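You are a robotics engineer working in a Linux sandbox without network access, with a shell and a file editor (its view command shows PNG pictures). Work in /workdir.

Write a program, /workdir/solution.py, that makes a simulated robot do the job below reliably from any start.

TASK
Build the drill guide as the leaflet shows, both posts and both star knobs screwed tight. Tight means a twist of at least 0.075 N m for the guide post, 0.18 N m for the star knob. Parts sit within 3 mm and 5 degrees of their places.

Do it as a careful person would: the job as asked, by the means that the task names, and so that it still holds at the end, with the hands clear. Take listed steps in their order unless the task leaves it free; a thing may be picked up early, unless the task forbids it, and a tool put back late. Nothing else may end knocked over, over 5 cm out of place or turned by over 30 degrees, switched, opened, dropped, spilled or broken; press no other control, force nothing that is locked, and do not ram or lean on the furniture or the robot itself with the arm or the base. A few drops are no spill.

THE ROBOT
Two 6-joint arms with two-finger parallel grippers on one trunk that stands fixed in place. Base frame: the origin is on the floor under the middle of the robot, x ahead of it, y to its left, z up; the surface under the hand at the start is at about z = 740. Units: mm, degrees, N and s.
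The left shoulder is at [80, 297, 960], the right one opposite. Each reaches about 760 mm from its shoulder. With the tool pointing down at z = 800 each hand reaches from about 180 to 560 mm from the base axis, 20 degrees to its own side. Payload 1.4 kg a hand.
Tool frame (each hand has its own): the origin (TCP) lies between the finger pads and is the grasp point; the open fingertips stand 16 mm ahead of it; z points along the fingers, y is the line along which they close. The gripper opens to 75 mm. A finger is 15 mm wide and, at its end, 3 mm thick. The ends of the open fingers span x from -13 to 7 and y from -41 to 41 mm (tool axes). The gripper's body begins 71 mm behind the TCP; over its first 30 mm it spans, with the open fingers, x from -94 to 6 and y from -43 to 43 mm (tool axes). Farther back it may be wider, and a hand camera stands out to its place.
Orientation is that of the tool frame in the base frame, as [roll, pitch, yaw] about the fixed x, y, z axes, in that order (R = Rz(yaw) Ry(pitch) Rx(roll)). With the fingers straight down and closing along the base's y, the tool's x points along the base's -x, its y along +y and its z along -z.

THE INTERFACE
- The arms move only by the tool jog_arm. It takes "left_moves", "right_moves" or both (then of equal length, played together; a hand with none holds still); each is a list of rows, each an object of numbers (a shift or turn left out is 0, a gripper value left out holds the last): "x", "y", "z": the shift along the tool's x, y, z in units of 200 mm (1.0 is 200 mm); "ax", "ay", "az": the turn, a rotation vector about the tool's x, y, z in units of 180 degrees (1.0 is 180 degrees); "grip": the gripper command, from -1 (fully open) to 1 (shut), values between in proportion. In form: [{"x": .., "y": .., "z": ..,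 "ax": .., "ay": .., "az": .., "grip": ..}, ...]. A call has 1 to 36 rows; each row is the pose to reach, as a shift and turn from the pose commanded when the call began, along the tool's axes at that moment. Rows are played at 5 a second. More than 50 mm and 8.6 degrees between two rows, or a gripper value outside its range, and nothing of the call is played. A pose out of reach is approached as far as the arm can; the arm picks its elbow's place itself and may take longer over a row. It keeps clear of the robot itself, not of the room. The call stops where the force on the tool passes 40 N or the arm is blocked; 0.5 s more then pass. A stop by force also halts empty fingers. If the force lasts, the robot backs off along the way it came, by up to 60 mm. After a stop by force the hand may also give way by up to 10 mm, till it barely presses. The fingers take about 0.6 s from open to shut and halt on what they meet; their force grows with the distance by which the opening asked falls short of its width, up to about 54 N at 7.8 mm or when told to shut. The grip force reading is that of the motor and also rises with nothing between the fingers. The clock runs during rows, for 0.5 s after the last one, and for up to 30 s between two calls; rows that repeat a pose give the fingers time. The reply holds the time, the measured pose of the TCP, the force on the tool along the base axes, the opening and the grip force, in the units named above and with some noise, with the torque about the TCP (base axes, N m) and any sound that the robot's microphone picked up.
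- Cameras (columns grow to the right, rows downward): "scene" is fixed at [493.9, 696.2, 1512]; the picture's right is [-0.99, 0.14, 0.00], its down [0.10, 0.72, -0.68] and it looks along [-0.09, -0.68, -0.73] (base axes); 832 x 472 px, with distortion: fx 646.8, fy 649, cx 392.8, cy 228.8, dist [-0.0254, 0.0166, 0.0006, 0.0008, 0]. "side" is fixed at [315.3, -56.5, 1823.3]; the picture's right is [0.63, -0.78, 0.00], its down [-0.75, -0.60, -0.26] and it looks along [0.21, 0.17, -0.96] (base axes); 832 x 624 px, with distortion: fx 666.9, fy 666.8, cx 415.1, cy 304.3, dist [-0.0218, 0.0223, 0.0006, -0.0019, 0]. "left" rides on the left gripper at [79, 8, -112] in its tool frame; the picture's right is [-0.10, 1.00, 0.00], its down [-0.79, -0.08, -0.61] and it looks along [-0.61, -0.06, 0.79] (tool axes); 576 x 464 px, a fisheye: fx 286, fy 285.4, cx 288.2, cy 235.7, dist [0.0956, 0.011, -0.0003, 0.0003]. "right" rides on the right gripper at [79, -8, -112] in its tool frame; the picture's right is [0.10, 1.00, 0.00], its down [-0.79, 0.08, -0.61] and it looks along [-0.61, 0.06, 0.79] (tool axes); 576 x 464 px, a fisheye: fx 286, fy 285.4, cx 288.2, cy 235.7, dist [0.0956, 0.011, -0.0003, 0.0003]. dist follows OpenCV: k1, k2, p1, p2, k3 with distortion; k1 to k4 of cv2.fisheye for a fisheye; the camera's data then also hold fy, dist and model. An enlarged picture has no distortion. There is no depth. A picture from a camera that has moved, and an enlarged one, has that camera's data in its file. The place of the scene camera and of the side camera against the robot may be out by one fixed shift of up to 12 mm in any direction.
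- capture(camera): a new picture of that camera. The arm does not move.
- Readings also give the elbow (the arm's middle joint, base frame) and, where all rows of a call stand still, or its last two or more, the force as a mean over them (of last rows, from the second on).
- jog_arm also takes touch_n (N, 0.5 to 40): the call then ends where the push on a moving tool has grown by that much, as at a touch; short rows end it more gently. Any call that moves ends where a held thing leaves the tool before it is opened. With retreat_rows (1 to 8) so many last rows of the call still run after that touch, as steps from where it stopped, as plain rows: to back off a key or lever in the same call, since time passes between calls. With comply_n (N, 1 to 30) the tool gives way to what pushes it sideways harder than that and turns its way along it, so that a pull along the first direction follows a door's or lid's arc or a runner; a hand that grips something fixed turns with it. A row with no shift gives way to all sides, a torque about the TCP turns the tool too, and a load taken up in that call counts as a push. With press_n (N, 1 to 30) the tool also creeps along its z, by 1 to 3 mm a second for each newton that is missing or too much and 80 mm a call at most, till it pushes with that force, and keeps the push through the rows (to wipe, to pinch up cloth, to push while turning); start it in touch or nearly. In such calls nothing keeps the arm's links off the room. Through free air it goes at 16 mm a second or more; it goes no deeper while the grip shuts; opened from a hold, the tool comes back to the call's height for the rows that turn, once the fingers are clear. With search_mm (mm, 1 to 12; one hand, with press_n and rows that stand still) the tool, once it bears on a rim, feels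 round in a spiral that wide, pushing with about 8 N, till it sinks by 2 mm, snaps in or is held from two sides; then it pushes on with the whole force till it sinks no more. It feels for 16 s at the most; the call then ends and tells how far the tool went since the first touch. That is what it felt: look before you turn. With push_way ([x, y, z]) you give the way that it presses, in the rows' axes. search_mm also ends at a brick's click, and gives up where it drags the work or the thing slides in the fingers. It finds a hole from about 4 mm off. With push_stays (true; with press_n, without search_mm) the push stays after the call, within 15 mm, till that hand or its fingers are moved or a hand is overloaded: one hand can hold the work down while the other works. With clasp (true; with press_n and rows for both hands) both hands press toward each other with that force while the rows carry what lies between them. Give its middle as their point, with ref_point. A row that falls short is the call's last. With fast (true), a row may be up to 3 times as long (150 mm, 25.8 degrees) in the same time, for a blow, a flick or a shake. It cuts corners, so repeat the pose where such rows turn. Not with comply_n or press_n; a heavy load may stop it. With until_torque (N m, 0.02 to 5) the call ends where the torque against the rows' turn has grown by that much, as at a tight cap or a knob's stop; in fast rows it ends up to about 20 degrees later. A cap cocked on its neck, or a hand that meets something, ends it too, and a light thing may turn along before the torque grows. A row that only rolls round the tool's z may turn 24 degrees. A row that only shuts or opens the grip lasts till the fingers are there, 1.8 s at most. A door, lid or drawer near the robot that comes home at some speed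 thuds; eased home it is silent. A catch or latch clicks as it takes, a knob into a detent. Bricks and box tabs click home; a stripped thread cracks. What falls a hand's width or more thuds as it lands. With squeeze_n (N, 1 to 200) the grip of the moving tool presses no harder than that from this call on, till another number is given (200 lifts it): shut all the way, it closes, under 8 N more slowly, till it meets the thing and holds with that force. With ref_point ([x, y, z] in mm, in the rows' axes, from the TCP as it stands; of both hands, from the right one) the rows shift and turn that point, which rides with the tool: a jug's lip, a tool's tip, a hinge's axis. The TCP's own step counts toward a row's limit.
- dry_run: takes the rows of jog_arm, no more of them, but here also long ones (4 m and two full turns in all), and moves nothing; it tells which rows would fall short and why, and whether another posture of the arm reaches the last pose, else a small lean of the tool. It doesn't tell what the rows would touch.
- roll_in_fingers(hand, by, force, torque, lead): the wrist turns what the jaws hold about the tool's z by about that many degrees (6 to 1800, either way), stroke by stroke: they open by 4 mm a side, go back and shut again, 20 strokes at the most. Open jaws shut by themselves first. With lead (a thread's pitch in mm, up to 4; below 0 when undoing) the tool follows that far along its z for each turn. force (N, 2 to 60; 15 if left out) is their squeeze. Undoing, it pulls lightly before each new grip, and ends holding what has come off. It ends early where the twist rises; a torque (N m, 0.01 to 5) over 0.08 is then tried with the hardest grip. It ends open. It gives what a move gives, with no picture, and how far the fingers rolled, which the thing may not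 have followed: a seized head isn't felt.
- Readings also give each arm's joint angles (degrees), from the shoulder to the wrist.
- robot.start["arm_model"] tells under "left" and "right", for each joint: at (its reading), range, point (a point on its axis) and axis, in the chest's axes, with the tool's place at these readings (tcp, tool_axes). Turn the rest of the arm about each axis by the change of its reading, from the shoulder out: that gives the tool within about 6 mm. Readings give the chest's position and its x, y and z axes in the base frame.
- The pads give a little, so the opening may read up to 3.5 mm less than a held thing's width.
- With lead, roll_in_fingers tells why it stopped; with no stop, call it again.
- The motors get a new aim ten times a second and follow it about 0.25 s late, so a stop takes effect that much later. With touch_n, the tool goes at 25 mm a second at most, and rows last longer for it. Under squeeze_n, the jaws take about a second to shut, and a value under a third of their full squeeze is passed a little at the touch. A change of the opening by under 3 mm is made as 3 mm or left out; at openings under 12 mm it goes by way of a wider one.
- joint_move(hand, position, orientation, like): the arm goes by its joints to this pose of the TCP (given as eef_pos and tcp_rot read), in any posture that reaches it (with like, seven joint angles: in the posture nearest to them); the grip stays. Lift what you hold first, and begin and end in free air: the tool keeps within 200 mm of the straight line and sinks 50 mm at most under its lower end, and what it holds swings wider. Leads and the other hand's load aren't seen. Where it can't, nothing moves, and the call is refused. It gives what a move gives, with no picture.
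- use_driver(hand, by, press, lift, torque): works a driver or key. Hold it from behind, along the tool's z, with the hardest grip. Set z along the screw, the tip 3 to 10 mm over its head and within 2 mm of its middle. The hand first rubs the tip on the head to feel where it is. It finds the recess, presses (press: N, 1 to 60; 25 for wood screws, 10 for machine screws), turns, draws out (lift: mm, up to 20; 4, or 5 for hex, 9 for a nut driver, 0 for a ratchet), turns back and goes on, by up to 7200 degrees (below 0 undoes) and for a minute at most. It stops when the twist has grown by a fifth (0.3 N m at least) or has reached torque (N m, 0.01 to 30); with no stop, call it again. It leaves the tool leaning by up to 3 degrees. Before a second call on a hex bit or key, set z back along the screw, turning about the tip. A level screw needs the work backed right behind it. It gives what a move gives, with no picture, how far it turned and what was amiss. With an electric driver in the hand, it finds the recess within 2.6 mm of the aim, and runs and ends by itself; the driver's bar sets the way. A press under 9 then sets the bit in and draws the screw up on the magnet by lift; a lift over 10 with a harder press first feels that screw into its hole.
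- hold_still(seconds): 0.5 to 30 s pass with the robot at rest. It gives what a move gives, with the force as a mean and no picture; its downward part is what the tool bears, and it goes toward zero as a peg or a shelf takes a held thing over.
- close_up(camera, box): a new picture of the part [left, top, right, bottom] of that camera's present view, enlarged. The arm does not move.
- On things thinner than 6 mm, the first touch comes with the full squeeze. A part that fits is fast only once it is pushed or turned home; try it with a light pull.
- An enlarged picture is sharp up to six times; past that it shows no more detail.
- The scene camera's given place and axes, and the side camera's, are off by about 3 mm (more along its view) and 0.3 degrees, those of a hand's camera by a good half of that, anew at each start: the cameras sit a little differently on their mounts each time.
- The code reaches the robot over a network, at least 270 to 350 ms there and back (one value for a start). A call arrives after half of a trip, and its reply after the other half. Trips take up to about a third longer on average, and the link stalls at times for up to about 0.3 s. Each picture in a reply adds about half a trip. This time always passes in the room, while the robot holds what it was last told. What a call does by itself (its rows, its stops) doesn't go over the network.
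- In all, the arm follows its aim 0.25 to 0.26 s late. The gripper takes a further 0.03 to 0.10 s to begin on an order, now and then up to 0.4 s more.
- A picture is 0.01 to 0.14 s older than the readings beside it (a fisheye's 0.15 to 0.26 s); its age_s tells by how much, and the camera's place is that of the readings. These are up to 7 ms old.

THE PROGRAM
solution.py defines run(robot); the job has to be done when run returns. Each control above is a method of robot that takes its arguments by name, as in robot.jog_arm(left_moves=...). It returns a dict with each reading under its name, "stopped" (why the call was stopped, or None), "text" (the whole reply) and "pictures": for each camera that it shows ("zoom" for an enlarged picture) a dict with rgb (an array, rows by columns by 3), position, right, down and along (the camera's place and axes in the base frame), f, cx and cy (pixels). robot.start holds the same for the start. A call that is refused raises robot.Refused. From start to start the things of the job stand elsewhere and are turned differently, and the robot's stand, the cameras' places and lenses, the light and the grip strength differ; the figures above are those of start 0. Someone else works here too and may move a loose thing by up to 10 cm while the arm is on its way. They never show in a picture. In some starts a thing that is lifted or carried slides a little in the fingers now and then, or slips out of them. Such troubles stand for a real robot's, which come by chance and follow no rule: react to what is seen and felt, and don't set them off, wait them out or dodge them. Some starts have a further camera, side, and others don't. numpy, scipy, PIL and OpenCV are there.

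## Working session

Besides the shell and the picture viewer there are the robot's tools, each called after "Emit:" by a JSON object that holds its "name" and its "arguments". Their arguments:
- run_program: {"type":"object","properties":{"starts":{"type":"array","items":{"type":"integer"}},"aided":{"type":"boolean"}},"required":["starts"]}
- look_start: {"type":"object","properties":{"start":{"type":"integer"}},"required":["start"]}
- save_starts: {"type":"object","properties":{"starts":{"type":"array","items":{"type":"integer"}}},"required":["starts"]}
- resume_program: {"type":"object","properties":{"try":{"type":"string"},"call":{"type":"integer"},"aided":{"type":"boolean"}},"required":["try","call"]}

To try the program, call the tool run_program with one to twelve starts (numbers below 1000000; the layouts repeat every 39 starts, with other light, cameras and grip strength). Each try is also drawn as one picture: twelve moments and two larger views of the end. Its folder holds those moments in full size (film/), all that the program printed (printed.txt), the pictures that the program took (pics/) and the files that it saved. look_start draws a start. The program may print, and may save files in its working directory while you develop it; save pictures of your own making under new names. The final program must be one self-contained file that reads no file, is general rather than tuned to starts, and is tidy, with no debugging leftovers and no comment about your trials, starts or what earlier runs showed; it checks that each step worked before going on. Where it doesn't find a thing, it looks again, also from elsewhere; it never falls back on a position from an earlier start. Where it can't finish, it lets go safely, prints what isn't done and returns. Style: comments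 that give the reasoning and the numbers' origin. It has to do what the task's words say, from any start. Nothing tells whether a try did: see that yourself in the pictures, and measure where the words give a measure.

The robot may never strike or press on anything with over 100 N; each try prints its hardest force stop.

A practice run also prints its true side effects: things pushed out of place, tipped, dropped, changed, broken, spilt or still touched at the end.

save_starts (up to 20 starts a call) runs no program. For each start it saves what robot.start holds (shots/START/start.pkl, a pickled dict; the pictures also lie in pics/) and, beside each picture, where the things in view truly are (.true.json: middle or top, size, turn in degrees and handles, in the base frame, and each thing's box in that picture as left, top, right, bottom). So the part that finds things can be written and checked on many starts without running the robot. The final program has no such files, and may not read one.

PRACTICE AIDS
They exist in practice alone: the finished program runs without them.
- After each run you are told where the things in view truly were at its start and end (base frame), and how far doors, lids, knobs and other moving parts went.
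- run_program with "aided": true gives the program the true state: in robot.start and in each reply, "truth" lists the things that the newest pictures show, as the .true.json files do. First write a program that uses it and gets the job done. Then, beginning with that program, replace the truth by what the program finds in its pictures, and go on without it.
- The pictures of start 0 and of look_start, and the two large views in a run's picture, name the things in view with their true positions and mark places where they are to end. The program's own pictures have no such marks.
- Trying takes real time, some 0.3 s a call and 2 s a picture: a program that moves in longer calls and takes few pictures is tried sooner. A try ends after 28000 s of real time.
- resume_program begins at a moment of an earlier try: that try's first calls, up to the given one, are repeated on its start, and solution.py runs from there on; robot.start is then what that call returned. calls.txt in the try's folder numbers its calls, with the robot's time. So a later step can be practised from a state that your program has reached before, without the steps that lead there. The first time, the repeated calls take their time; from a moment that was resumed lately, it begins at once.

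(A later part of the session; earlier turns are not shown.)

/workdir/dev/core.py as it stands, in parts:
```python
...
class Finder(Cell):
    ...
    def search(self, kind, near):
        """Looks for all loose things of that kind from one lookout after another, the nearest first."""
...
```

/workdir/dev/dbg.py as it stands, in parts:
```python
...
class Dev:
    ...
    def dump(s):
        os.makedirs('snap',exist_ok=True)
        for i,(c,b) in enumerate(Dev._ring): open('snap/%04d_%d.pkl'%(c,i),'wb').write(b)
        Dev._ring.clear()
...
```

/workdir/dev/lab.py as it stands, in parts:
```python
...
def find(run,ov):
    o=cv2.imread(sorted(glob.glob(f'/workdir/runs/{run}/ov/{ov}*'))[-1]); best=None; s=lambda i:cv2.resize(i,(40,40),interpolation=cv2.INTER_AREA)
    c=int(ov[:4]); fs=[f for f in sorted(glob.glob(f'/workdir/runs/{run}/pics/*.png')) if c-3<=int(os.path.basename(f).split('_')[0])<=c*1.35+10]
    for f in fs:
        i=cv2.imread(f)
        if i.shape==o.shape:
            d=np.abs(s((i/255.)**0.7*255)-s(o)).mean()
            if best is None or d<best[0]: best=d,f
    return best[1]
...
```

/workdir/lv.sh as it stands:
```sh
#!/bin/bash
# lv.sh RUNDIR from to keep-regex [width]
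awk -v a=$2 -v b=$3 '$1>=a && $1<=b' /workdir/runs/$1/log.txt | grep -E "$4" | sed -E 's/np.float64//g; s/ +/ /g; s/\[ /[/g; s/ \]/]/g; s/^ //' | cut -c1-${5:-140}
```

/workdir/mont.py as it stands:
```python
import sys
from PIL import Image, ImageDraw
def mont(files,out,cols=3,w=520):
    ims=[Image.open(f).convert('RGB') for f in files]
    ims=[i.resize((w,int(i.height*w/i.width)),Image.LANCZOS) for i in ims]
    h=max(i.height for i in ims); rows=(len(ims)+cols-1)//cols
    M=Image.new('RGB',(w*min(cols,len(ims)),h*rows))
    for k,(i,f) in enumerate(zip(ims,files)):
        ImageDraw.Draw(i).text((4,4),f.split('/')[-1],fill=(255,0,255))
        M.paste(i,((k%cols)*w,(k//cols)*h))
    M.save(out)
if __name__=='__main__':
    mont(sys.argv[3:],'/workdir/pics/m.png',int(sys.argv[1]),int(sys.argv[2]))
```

```bash
cd /workdir; grep -l CRASH runs/042_*/log.txt; for d in runs/042_start*; do echo -n "${d##*start}: "; grep -E "HOLE.*True|INJECT drop (bush|post)" $d/log.txt | awk '{ if ($3=="HOLE") printf "%s:%s%s ", $1, substr($6,1,1), $7; else printf "| %s ", $5}' | cut -c1-230; echo; done; grep -hE "post believed" runs/042_*/log.txt | awk '{t=$(NF-1); if (t>10 && t<60) print}' | sed -E 's/ +/ /g' | cut -c1-130 | head -20; echo; ./lv.sh 042_start123 150 480 "FAILED|STOP|TRUTH|post believed|plan|relay|STUCK|lifted|released|nudge|SLID|HELD|hover|checked" 150 | head -50
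```

```text
120: | bush | post 327:T0.61 343:T0.63 | post 

121: | bush 93:T0.57 | bush 107:T0.56 | post | post 432:T0.46 437:T0.57 510:T0.46 531:T0.46 562:T0.46 583:T0.47 609:T0.46 643:T0.46 658:T0.45 674:T0.52 683:T0.49 718:T0.46 

122: | bush 93:T0.53 | bush 109:T0.51 | post | post 233:T0.72 | post 249:T0.66 | post 

123: | bush 68:T0.55 | bush 83:T0.55 | post 126:T0.71 | post 

124: | bush 99:T0.57 | bush 112:T0.57 | post 156:T0.77 | post 170:T0.65 | post 

125: | bush 96:T0.56 | bush 108:T0.53 | post 153:T0.77 | post 168:T0.49 | post 196:T0.77 | post 210:T0.76 | post 292:T0.57 

126: | bush 101:T0.57 | bush | post 348:T0.45 368:T0.6 377:T0.45 389:T0.43 396:T0.57 405:T0.45 426:T0.6 435:T0.45 456:T0.56 465:T0.47 491:T0.58 501:T0.45 527:T0.56 537:T0.46 556:T0.57 565:T0.45 592:T0.58 602:T0.45 622:T0.57 631:T0.45 6

127: | bush | post 192:T0.44 | post 291:T0.6 

128: | bush 93:T0.55 | bush 108:T0.54 | post 154:T0.75 | post 168:T0.74 | post 187:T0.62 | post 202:T0.72 | post 254:T0.72 

129: | bush | post 

126 180 post believed [649.5 249.72 844.23] foot 764.7 lean 28.5 true [641. 248. 847.] [761. 933.] 23 -4.0
128 187 post believed [643.96 246.3 847.18] foot 764.2 lean 23.6 true [641. 248. 847.] [761. 933.] 23 -4.0
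137 201 post believed [644.1 248.23 846.97] foot 763.6 lean 22.9 true [641. 248. 847.] [761. 933.] 23 -4.0
140 205 post believed [661.55 248.18 886.05] foot 803.1 lean 23.6 true [657. 249. 888.] [802. 973.] 24 -4.0
202 326 post believed [542.29 262.34 847. ] foot 763.8 lean 23.2 true [539. 270. 847.] [761. 932.] 23 12.0
204 334 post believed [541.69 264.07 847.28] foot 763.8 lean 22.7 true [539. 270. 847.] [761. 932.] 23 12.0
211 346 post believed [541.58 262.26 847.63] foot 764.5 lean 23.3 true [539. 270. 847.] [761. 932.] 23 12.0
214 350 post believed [521.07 257.57 887.21] foot 803.4 lean 22.1 true [518. 265. 886.] [800. 972.] 22 12.0
254 411 post believed [624.26 218.06 842.95] foot 764.9 lean 30.4 true [615. 225. 846.] [761. 931.] 25 25.0
256 419 post believed [617.76 215.92 846.08] foot 764.0 lean 24.9 true [615. 225. 846.] [761. 931.] 25 25.0
263 431 post believed [617.94 216.43 846.44] foot 764.2 lean 24.7 true [615. 225. 846.] [761. 931.] 25 25.0
266 435 post believed [636.7 222.56 888.11] foot 805.7 lean 24.5 true [634. 231. 888.] [803. 972.] 26 26.0

151 225 hover [0.26 0.22 15.77] [0.04 -0.03 -0.] F [-1.9 0.6 -0.3] gap 11.3
154 227 checked [0.19 -0.11 4.71] [-0.01 -0.14 -2.32] F [-3.33 3.57 5.05] gap 11.3
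158 232 released [1.5] [0.07 4.84 0.22] [412, -90] z757 t0 y-46
158 232 plan post left -3.76 (80, 28, None, 0)
167 250 post believed [608.66 190.9 836.89] foot 746.9 lean 6.1 true [607. 191. 836.] [746. 927.] 6 -3.0
169 256 FAILED the post was dropped
170 258 TRUTH moved post [586. 308. 771.] tilt 108 yaw 156.0
174 258 post believed [620.87 282.5 746.79] foot 743.5 lean 87.9 true [586. 308. 771.] [735. 807.] 108 156.0
176 268 post believed [591.46 286.48 777.12] foot 749.7 lean 72.4 true [586. 308. 771.] [735. 807.] 108 156.0
176 268 relay post left -6.14 (100, -78, 30, 0) to [434.43 356.3 746.] 90
184 290 post believed [589.9 284.58 778.56] foot 750.3 lean 71.8 true [586. 308. 771.] [735. 807.] 108 156.0
187 294 lifted 11.2 [3.03 0.46 -2.7] [-0.31 0.18 -0.84 -0.12 1.17 -0.24]
187 294 post believed [587.77 285.72 823.34] foot 794.0 lean 71.1 true [583. 308. 814.] [779. 850.] 108 154.0
194 310 post believed [398.44 442.74 746.17] foot 746.8 lean 90.4 true [408. 415. 746.] [739. 753.] 90 22.0
194 310 plan post left -20.04 (280, 60, 90, 2)
203 324 post believed [400.12 442.94 745.31] foot 746.4 lean 90.7 true [408. 415. 746.] [739. 753.] 90 22.0
206 328 lifted 11.3 [0.19 0.78 -3.16] [1.37 0.35 1.32 -0.41 0.73 0.17]
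206 328 post believed [402.41 441.31 788.6] foot 791.4 lean 91.8 true [410. 414. 788.] [780. 796.] 91 19.0
208 337 SLID 0
223 359 hover [-0.33 -5.48 19.87] [-1.14 -0.08 -0.32] F [-1.1 0.2 9.1] gap 11.3
226 361 checked [0.61 0.36 22.34] [2.33 0.58 -0.05] F [0.16 -0.4 6.29] gap 11.3
226 361 STUCK 22.34
241 380 hover [-0.27 -4.62 18.79] [-1.09 -0.13 -0.31] F [-1.5 -0.2 13.] gap 11.3
244 383 checked [0.56 0.83 22.91] [2.71 0.68 0.09] F [1.12 -1.24 7.71] gap 11.3
244 383 STUCK 22.91
258 401 hover [0.31 -1.58 18.16] [-0.57 -0.1 -0.05] F [1.8 -0.7 11.3] gap 11.3
261 403 checked [0.36 1.56 22.53] [2.08 0.52 0.29] F [2.19 -1.24 9.48] gap 11.3
261 403 STUCK 22.53
275 422 hover [0.33 -2.67 18.2] [-0.95 -0.23 -0.06] F [-0.6 1. 16.6] gap 11.3
278 424 checked [0.2 1.54 22.69] [1.87 0.12 0.36] F [2. -0.6 10.46] gap 11.3
278 424 STUCK 22.69
292 442 hover [1.29 -2.44 18.6] [-0.83 -0.1 0.02] F [-0.2 1.6 15.5] gap 11.3
295 444 checked [0.5 1.18 22.57] [1.96 0.6 0.2] F [1.69 -1.18 10.17] gap 11.3
295 444 STUCK 22.57
298 450 HELD BACK [0.68 0.26 0.71] [-0.2 2.6 15.6]
309 462 hover [-0.65 -1.91 18.12] [-0.84 -0.14 0.07] F [-0.5 0.3 16.4] gap 11.3
312 465 checked [0.17 0.29 22.45] [0.59 0.18 0.26] F [1.31 -1.21 10.68] gap 11.3
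312 465 STUCK 22.45
326 483 hover [0.15 -1.86 17.52] [-0.7 0. -0.3] F [-1.4 1.5 17.9] gap 11.3
329 485 checked [0.18 0.83 22.82] [1.83 0.79 0.17] F [1.33 -1.11 10.98] gap 11.3
329 485 STUCK 22.82
332 491 HELD BACK [-0.79 -0.58 0.89] [-0.8 2.6 16.4]
343 503 hover [-0.09 -2.15 17.75] [-0.66 -0.08 -0.1] F [-1.2 1.7 17.4] gap 11.3
346 506 checked [-0.24 0.53 22.78] [1.74 0.3 0.01] F [2.09 -1.13 10.58] gap 11.3
346 506 STUCK 22.78
360 524 hover [0.28 -1.08 18.71] [-0.74 -0.08 0.11] F [0. 0.7 15.7] gap 11.3
363 526 checked [-0.47 0.56 22.76] [1.13 0.34 0.04] F [1.64 -1.04 10.81] gap 11.3
363 526 STUCK 22.76
364 529 FAILED the post would not go in
366 531 SLID 16
```

```bash
cd /workdir; ls runs/042_start123/snap | head -12 | tr '\n' ' '; ls runs/042_start123/ov | awk -F_ '$1>=174 && $1<=226' | tr '\n' ' '; ./lv.sh 042_start123 204 226 "fit.*post" 80 | head -40 | awk '{printf "%s %s %s %s/%s | ", $1,$4,$7,$9,$NF}'; python3 mont.py 4 380 $(ls runs/042_start123/ov/{0176,0187,0194,0206,0208}* | awk -F/ '{split($NF,a,"_"); last[a[1]]=$0} END{for(k in last) print last[k]}' | sort) $(ls runs/042_start123/ov/021[0-9]* | head -3)
```

```text
0057_0.pkl 0058_1.pkl 0060_2.pkl 0062_3.pkl 0070_0.pkl 0071_1.pkl 0073_2.pkl 0077_3.pkl 0116_0.pkl 0117_1.pkl 0119_2.pkl 0121_3.pkl 0174_l2.jpg 0174_l3.jpg 0174_l4.jpg 0174_l5.jpg 0174_l6.jpg 0174_l7.jpg 0174_l8.jpg 0176_l0.jpg 0176_l1.jpg 0176_l2.jpg 0176_l3.jpg 0176_l4.jpg 0176_l5.jpg 0176_l6.jpg 0176_l9.jpg 0178_l7.jpg 0179_l8.jpg 0181_l9.jpg 0184_l0.jpg 0187_l1.jpg 0189_l2.jpg 0194_l3.jpg 0197_l4.jpg 0198_l5.jpg 0200_l6.jpg 0203_l7.jpg 0206_l8.jpg 0208_l0.jpg 0208_l1.jpg 0208_l2.jpg 0208_l3.jpg 0208_l4.jpg 0208_l5.jpg 0208_l6.jpg 0208_l7.jpg 0208_l8.jpg 0208_l9.jpg 0209_l0.jpg 0211_r1.jpg 0213_l2.jpg 0214_r3.jpg 0225_l4.jpg 0226_r5.jpg 206 left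 0.66 147/True | 206 left 0.65 147/DOUBT4False | 206 left 0.64 153/DOUBT12False | 208 left 0.56 147/True | 208 left 0.55 133/True | 208 left 0.56 140/True | 208 left 0.57 163/True | 208 left 0.56 147/True | 208 left 0.57 180/True | 208 left 0.57 180/True | 208 left 0.46 194/False | 208 left 0.47 202/False | 208 left 0.50 192/True | 208 left 0.56 147/True | 208 left 0.57 147/DOUBT4False | 208 left 0.54 150/DOUBT12False | 209 left 0.56 148/True | 209 left 0.54 150/DOUBT4False | 209 left 0.54 148/DOUBT12False | 211 right 0.51 159/True | 213 left 0.72 216/True | 214 right 0.64 187/True | 225 left 0.60 152/True | 225 left 0.58 155/DOUBT4False | 225 left 0.59 155/DOUBT12False | 226 right 0.44 182/True | 
```

View /workdir/pics/m.png

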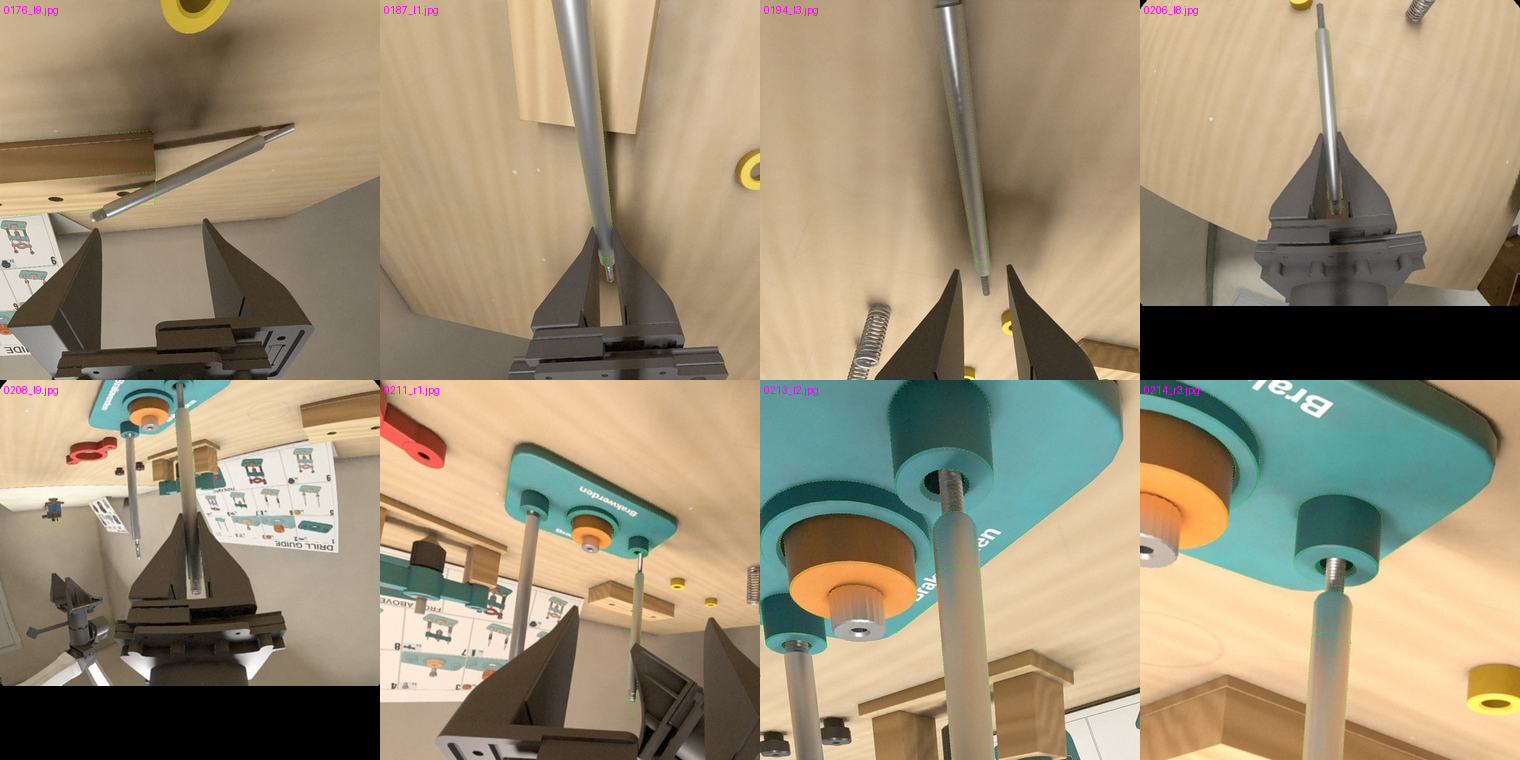

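```bash
cd /workdir/dev; cat > flip.py <<'EOF'
from lab import *
import re,os
cases=[]
for log in sorted(glob.glob('/workdir/runs/0[34]*/log.txt')):
    run=log.split('/')[3]; hold=None
    if not os.path.isdir(f'/workdir/runs/{run}/ov') or int(run[:3])<33: continue
    L=open(log).read().split('\n')
    for i,l in enumerate(L):
        m=re.search(r'(plan|relay) (\w+) (left|right) \S+ \((\d+), (-?\d+), (\w+), (\d+)\)',l)
        if m: hold=(m[3],int(m[4]),int(m[5]),int(m[6]),int(m[7])) if m[2]=='post' and m[6]!='None' else None
        if ' lifted ' in l and hold:
            cases.append((run,'%04d'%int(l.split()[0]),hold,re.sub(' +',' ',L[i+1])[-95:])); hold=None
print(len(cases)); out=[]
for run,ov,hold,txt in cases:
    try: f=find(run,ov)
    except Exception as e: print('no pic',run,ov); continue
    out.append((run,ov,hold,txt,f))
pickle.dump(out,open('flip.pkl','wb'))
for o in out: print(o[0],o[1],o[2],os.path.basename(o[4]))
EOF
time python3 flip.py | tail -50
```

```text
034_start32 0140 ('right', 90, -48, 30, 6) 168_right.png
034_start32 0161 ('right', 270, 54, 90, 3) 192_right.png
034_start32 0229 ('right', 90, -54, 30, 0) 267_right.png
034_start32 0249 ('right', 270, 54, 90, 3) 289_right.png
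034_start41 0146 ('right', 90, -84, 30, 2) 173_zoom.png
034_start41 0165 ('right', 270, 60, 90, 3) 194_right.png
034_start41 0297 ('left', 280, -90, 30, 0) 337_zoom.png
034_start41 0317 ('left', 100, 54, 90, 4) 358_left.png
034_start43 0143 ('right', 90, -42, 90, 6) 172_zoom.png
034_start43 0197 ('left', 90, 108, 30, 2) 232_zoom.png
034_start43 0214 ('left', 270, 60, 90, 3) 250_left.png
034_start46 0138 ('right', 90, -96, 135, 0) 167_zoom.png
034_start46 0158 ('right', 270, 54, 90, 3) 189_right.png
034_start46 0213 ('left', 80, 120, 135, 3) 250_left.png
034_start50 0140 ('right', 90, -42, 90, 6) 167_zoom.png
034_start50 0191 ('left', 90, -90, 30, 0) 224_zoom.png
034_start50 0211 ('left', 270, 60, 90, 2) 246_left.png
034_start52 0117 ('right', 90, -72, 85, 3) 142_right.png
034_start52 0135 ('right', 270, 54, 90, 3) 162_right.png
034_start52 0190 ('left', 270, 78, 30, 0) 224_zoom.png
034_start52 0207 ('left', 270, 60, 90, 2) 243_left.png
034_start53 0156 ('right', 90, -30, 90, 0) 185_zoom.png
034_start53 0213 ('left', 110, -96, 30, 0) 248_zoom.png
034_start53 0238 ('left', 290, 60, 90, 3) 275_left.png
034_start54 0153 ('left', 90, -90, 135, 0) 182_zoom.png
034_start54 0176 ('left', 270, 54, 90, 3) 208_left.png
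034_start54 0230 ('right', 80, -48, 90, 4) 267_zoom.png
034_start55 0155 ('right', 90, -36, 90, 5) 185_zoom.png
034_start55 0215 ('right', 270, 84, 135, 0) 253_zoom.png
034_start55 0236 ('right', 270, 60, 90, 3) 276_right.png
038_start78 0140 ('right', 90, -42, 90, 4) 168_zoom.png
038_start78 0163 ('right', 90, -42, 90, 3) 194_zoom.png
038_start78 0184 ('left', 280, 60, 90, 0) 218_left.png
038_start81 0252 ('left', 270, 60, 90, 2) 291_left.png
039_start87 0282 ('left', 270, 60, 90, 2) 326_left.png
039_start90 0353 ('left', 280, 84, 135, 0) 399_zoom.png
039_start90 0376 ('left', 280, 60, 90, 2) 423_left.png
041_start113 0264 ('left', 270, 138, 30, 4) 303_zoom.png
041_start113 0287 ('left', 270, 60, 90, 0) 328_left.png
041_start119 0374 ('left', 60, 144, 85, 0) 420_zoom.png
041_start119 0398 ('left', 60, 60, 90, 0) 445_left.png
042_start120 0382 ('left', 280, 126, 30, 0) 430_zoom.png
042_start120 0402 ('left', 280, 60, 90, 1) 451_left.png
042_start120 0460 ('right', 90, -60, 135, 2) 511_zoom.png
042_start120 0484 ('right', 270, 54, 90, 1) 536_right.png
042_start122 0180 ('left', 270, 90, 135, 0) 213_zoom.png
042_start122 0201 ('left', 270, 54, 90, 3) 236_left.png
042_start122 0283 ('left', 90, -42, 90, 4) 325_zoom.png
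042_start123 0187 ('left', 100, -78, 30, 0) 221_zoom.png
042_start123 0206 ('left', 280, 60, 90, 2) 242_left.png
real	0m29.472s
user	0m24.260s
sys	0m1.658s
```

```bash
cd /workdir; ls; wc -l src/*.py; cat solution.py | head -5; cat build.sh; cat final.py
```

```text
build.sh
dev
ed.py
final.py
header.txt
lay.py
lg.sh
lv.sh
mont.py
pics
runs
shots
solution.py
solution_v1.py
solution_v2.py
src
src_v1
src_v10
src_v2
src_v3
src_v4
src_v5
src_v6
src_v7
src_v8
src_v9
st.sh
start0
stub.py
   431 src/a_geometry.py
   623 src/b_vision.py
   340 src/c_motion.py
   494 src/d_finding.py
   617 src/e_hands.py
   180 src/f_job.py
  2685 total
import sys; sys.path.insert(0,'/workdir/dev')
from x13 import run
#!/bin/bash
cd /workdir; cat src/*.py > dev/core.py; python3 -c "import sys; sys.path.insert(0,'dev'); import core"
import glob,ast,re,sys
src=open('header.txt').read()+''.join(open(f).read() for f in sorted(glob.glob('src/*.py')))
out=''.join(l for l in src.splitlines(True) if not l.rstrip().endswith('# DBG'))
out=re.sub(r'\n\n\n+(?=[ ]+\S)','\n\n',out); out=re.sub(r'\n{4,}','\n\n\n',out)
tree=ast.parse(out)
assert 'DBG' not in out and 'self.note' not in out and 'self.tell' not in out and 'self.draw(' not in out and 'self.true' not in out
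names=[n.id for n in ast.walk(tree) if isinstance(n,ast.Name) and isinstance(n.ctx,ast.Load)]+[n.attr for n in ast.walk(tree) if isinstance(n,ast.Attribute) and isinstance(n.ctx,ast.Load)]
for n in ast.walk(tree):
    if isinstance(n,(ast.FunctionDef,ast.ClassDef)) and n.name not in names and not n.name.startswith('__') and n.name!='run': print('unused def',n.name)
    if isinstance(n,ast.Name) and isinstance(n.ctx,ast.Store) and n.id not in names and n.id!='_': print('unused name',n.id,n.lineno)
    if isinstance(n,ast.Attribute) and isinstance(n.ctx,ast.Store) and n.attr not in names: print('unused attr',n.attr,n.lineno)
    if isinstance(n,ast.FunctionDef):
        loads={m.id for m in ast.walk(n) if isinstance(m,ast.Name) and isinstance(m.ctx,ast.Load)}
        for m in ast.walk(n):
            if isinstance(m,ast.Name) and isinstance(m.ctx,ast.Store) and m.id not in loads and m.id!='_': print('unused local',n.name,m.id,m.lineno)
        for a in n.args.args:
            if a.arg not in loads and a.arg!='self': print('unused arg',n.name,a.arg)
print(len(out.splitlines()),'lines; longest',max(map(len,out.splitlines())), 'over120:',sum(len(l)>120 for l in out.splitlines()))
open(sys.argv[1] if sys.argv[1:] else 'solution.py','w').write(out)
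```

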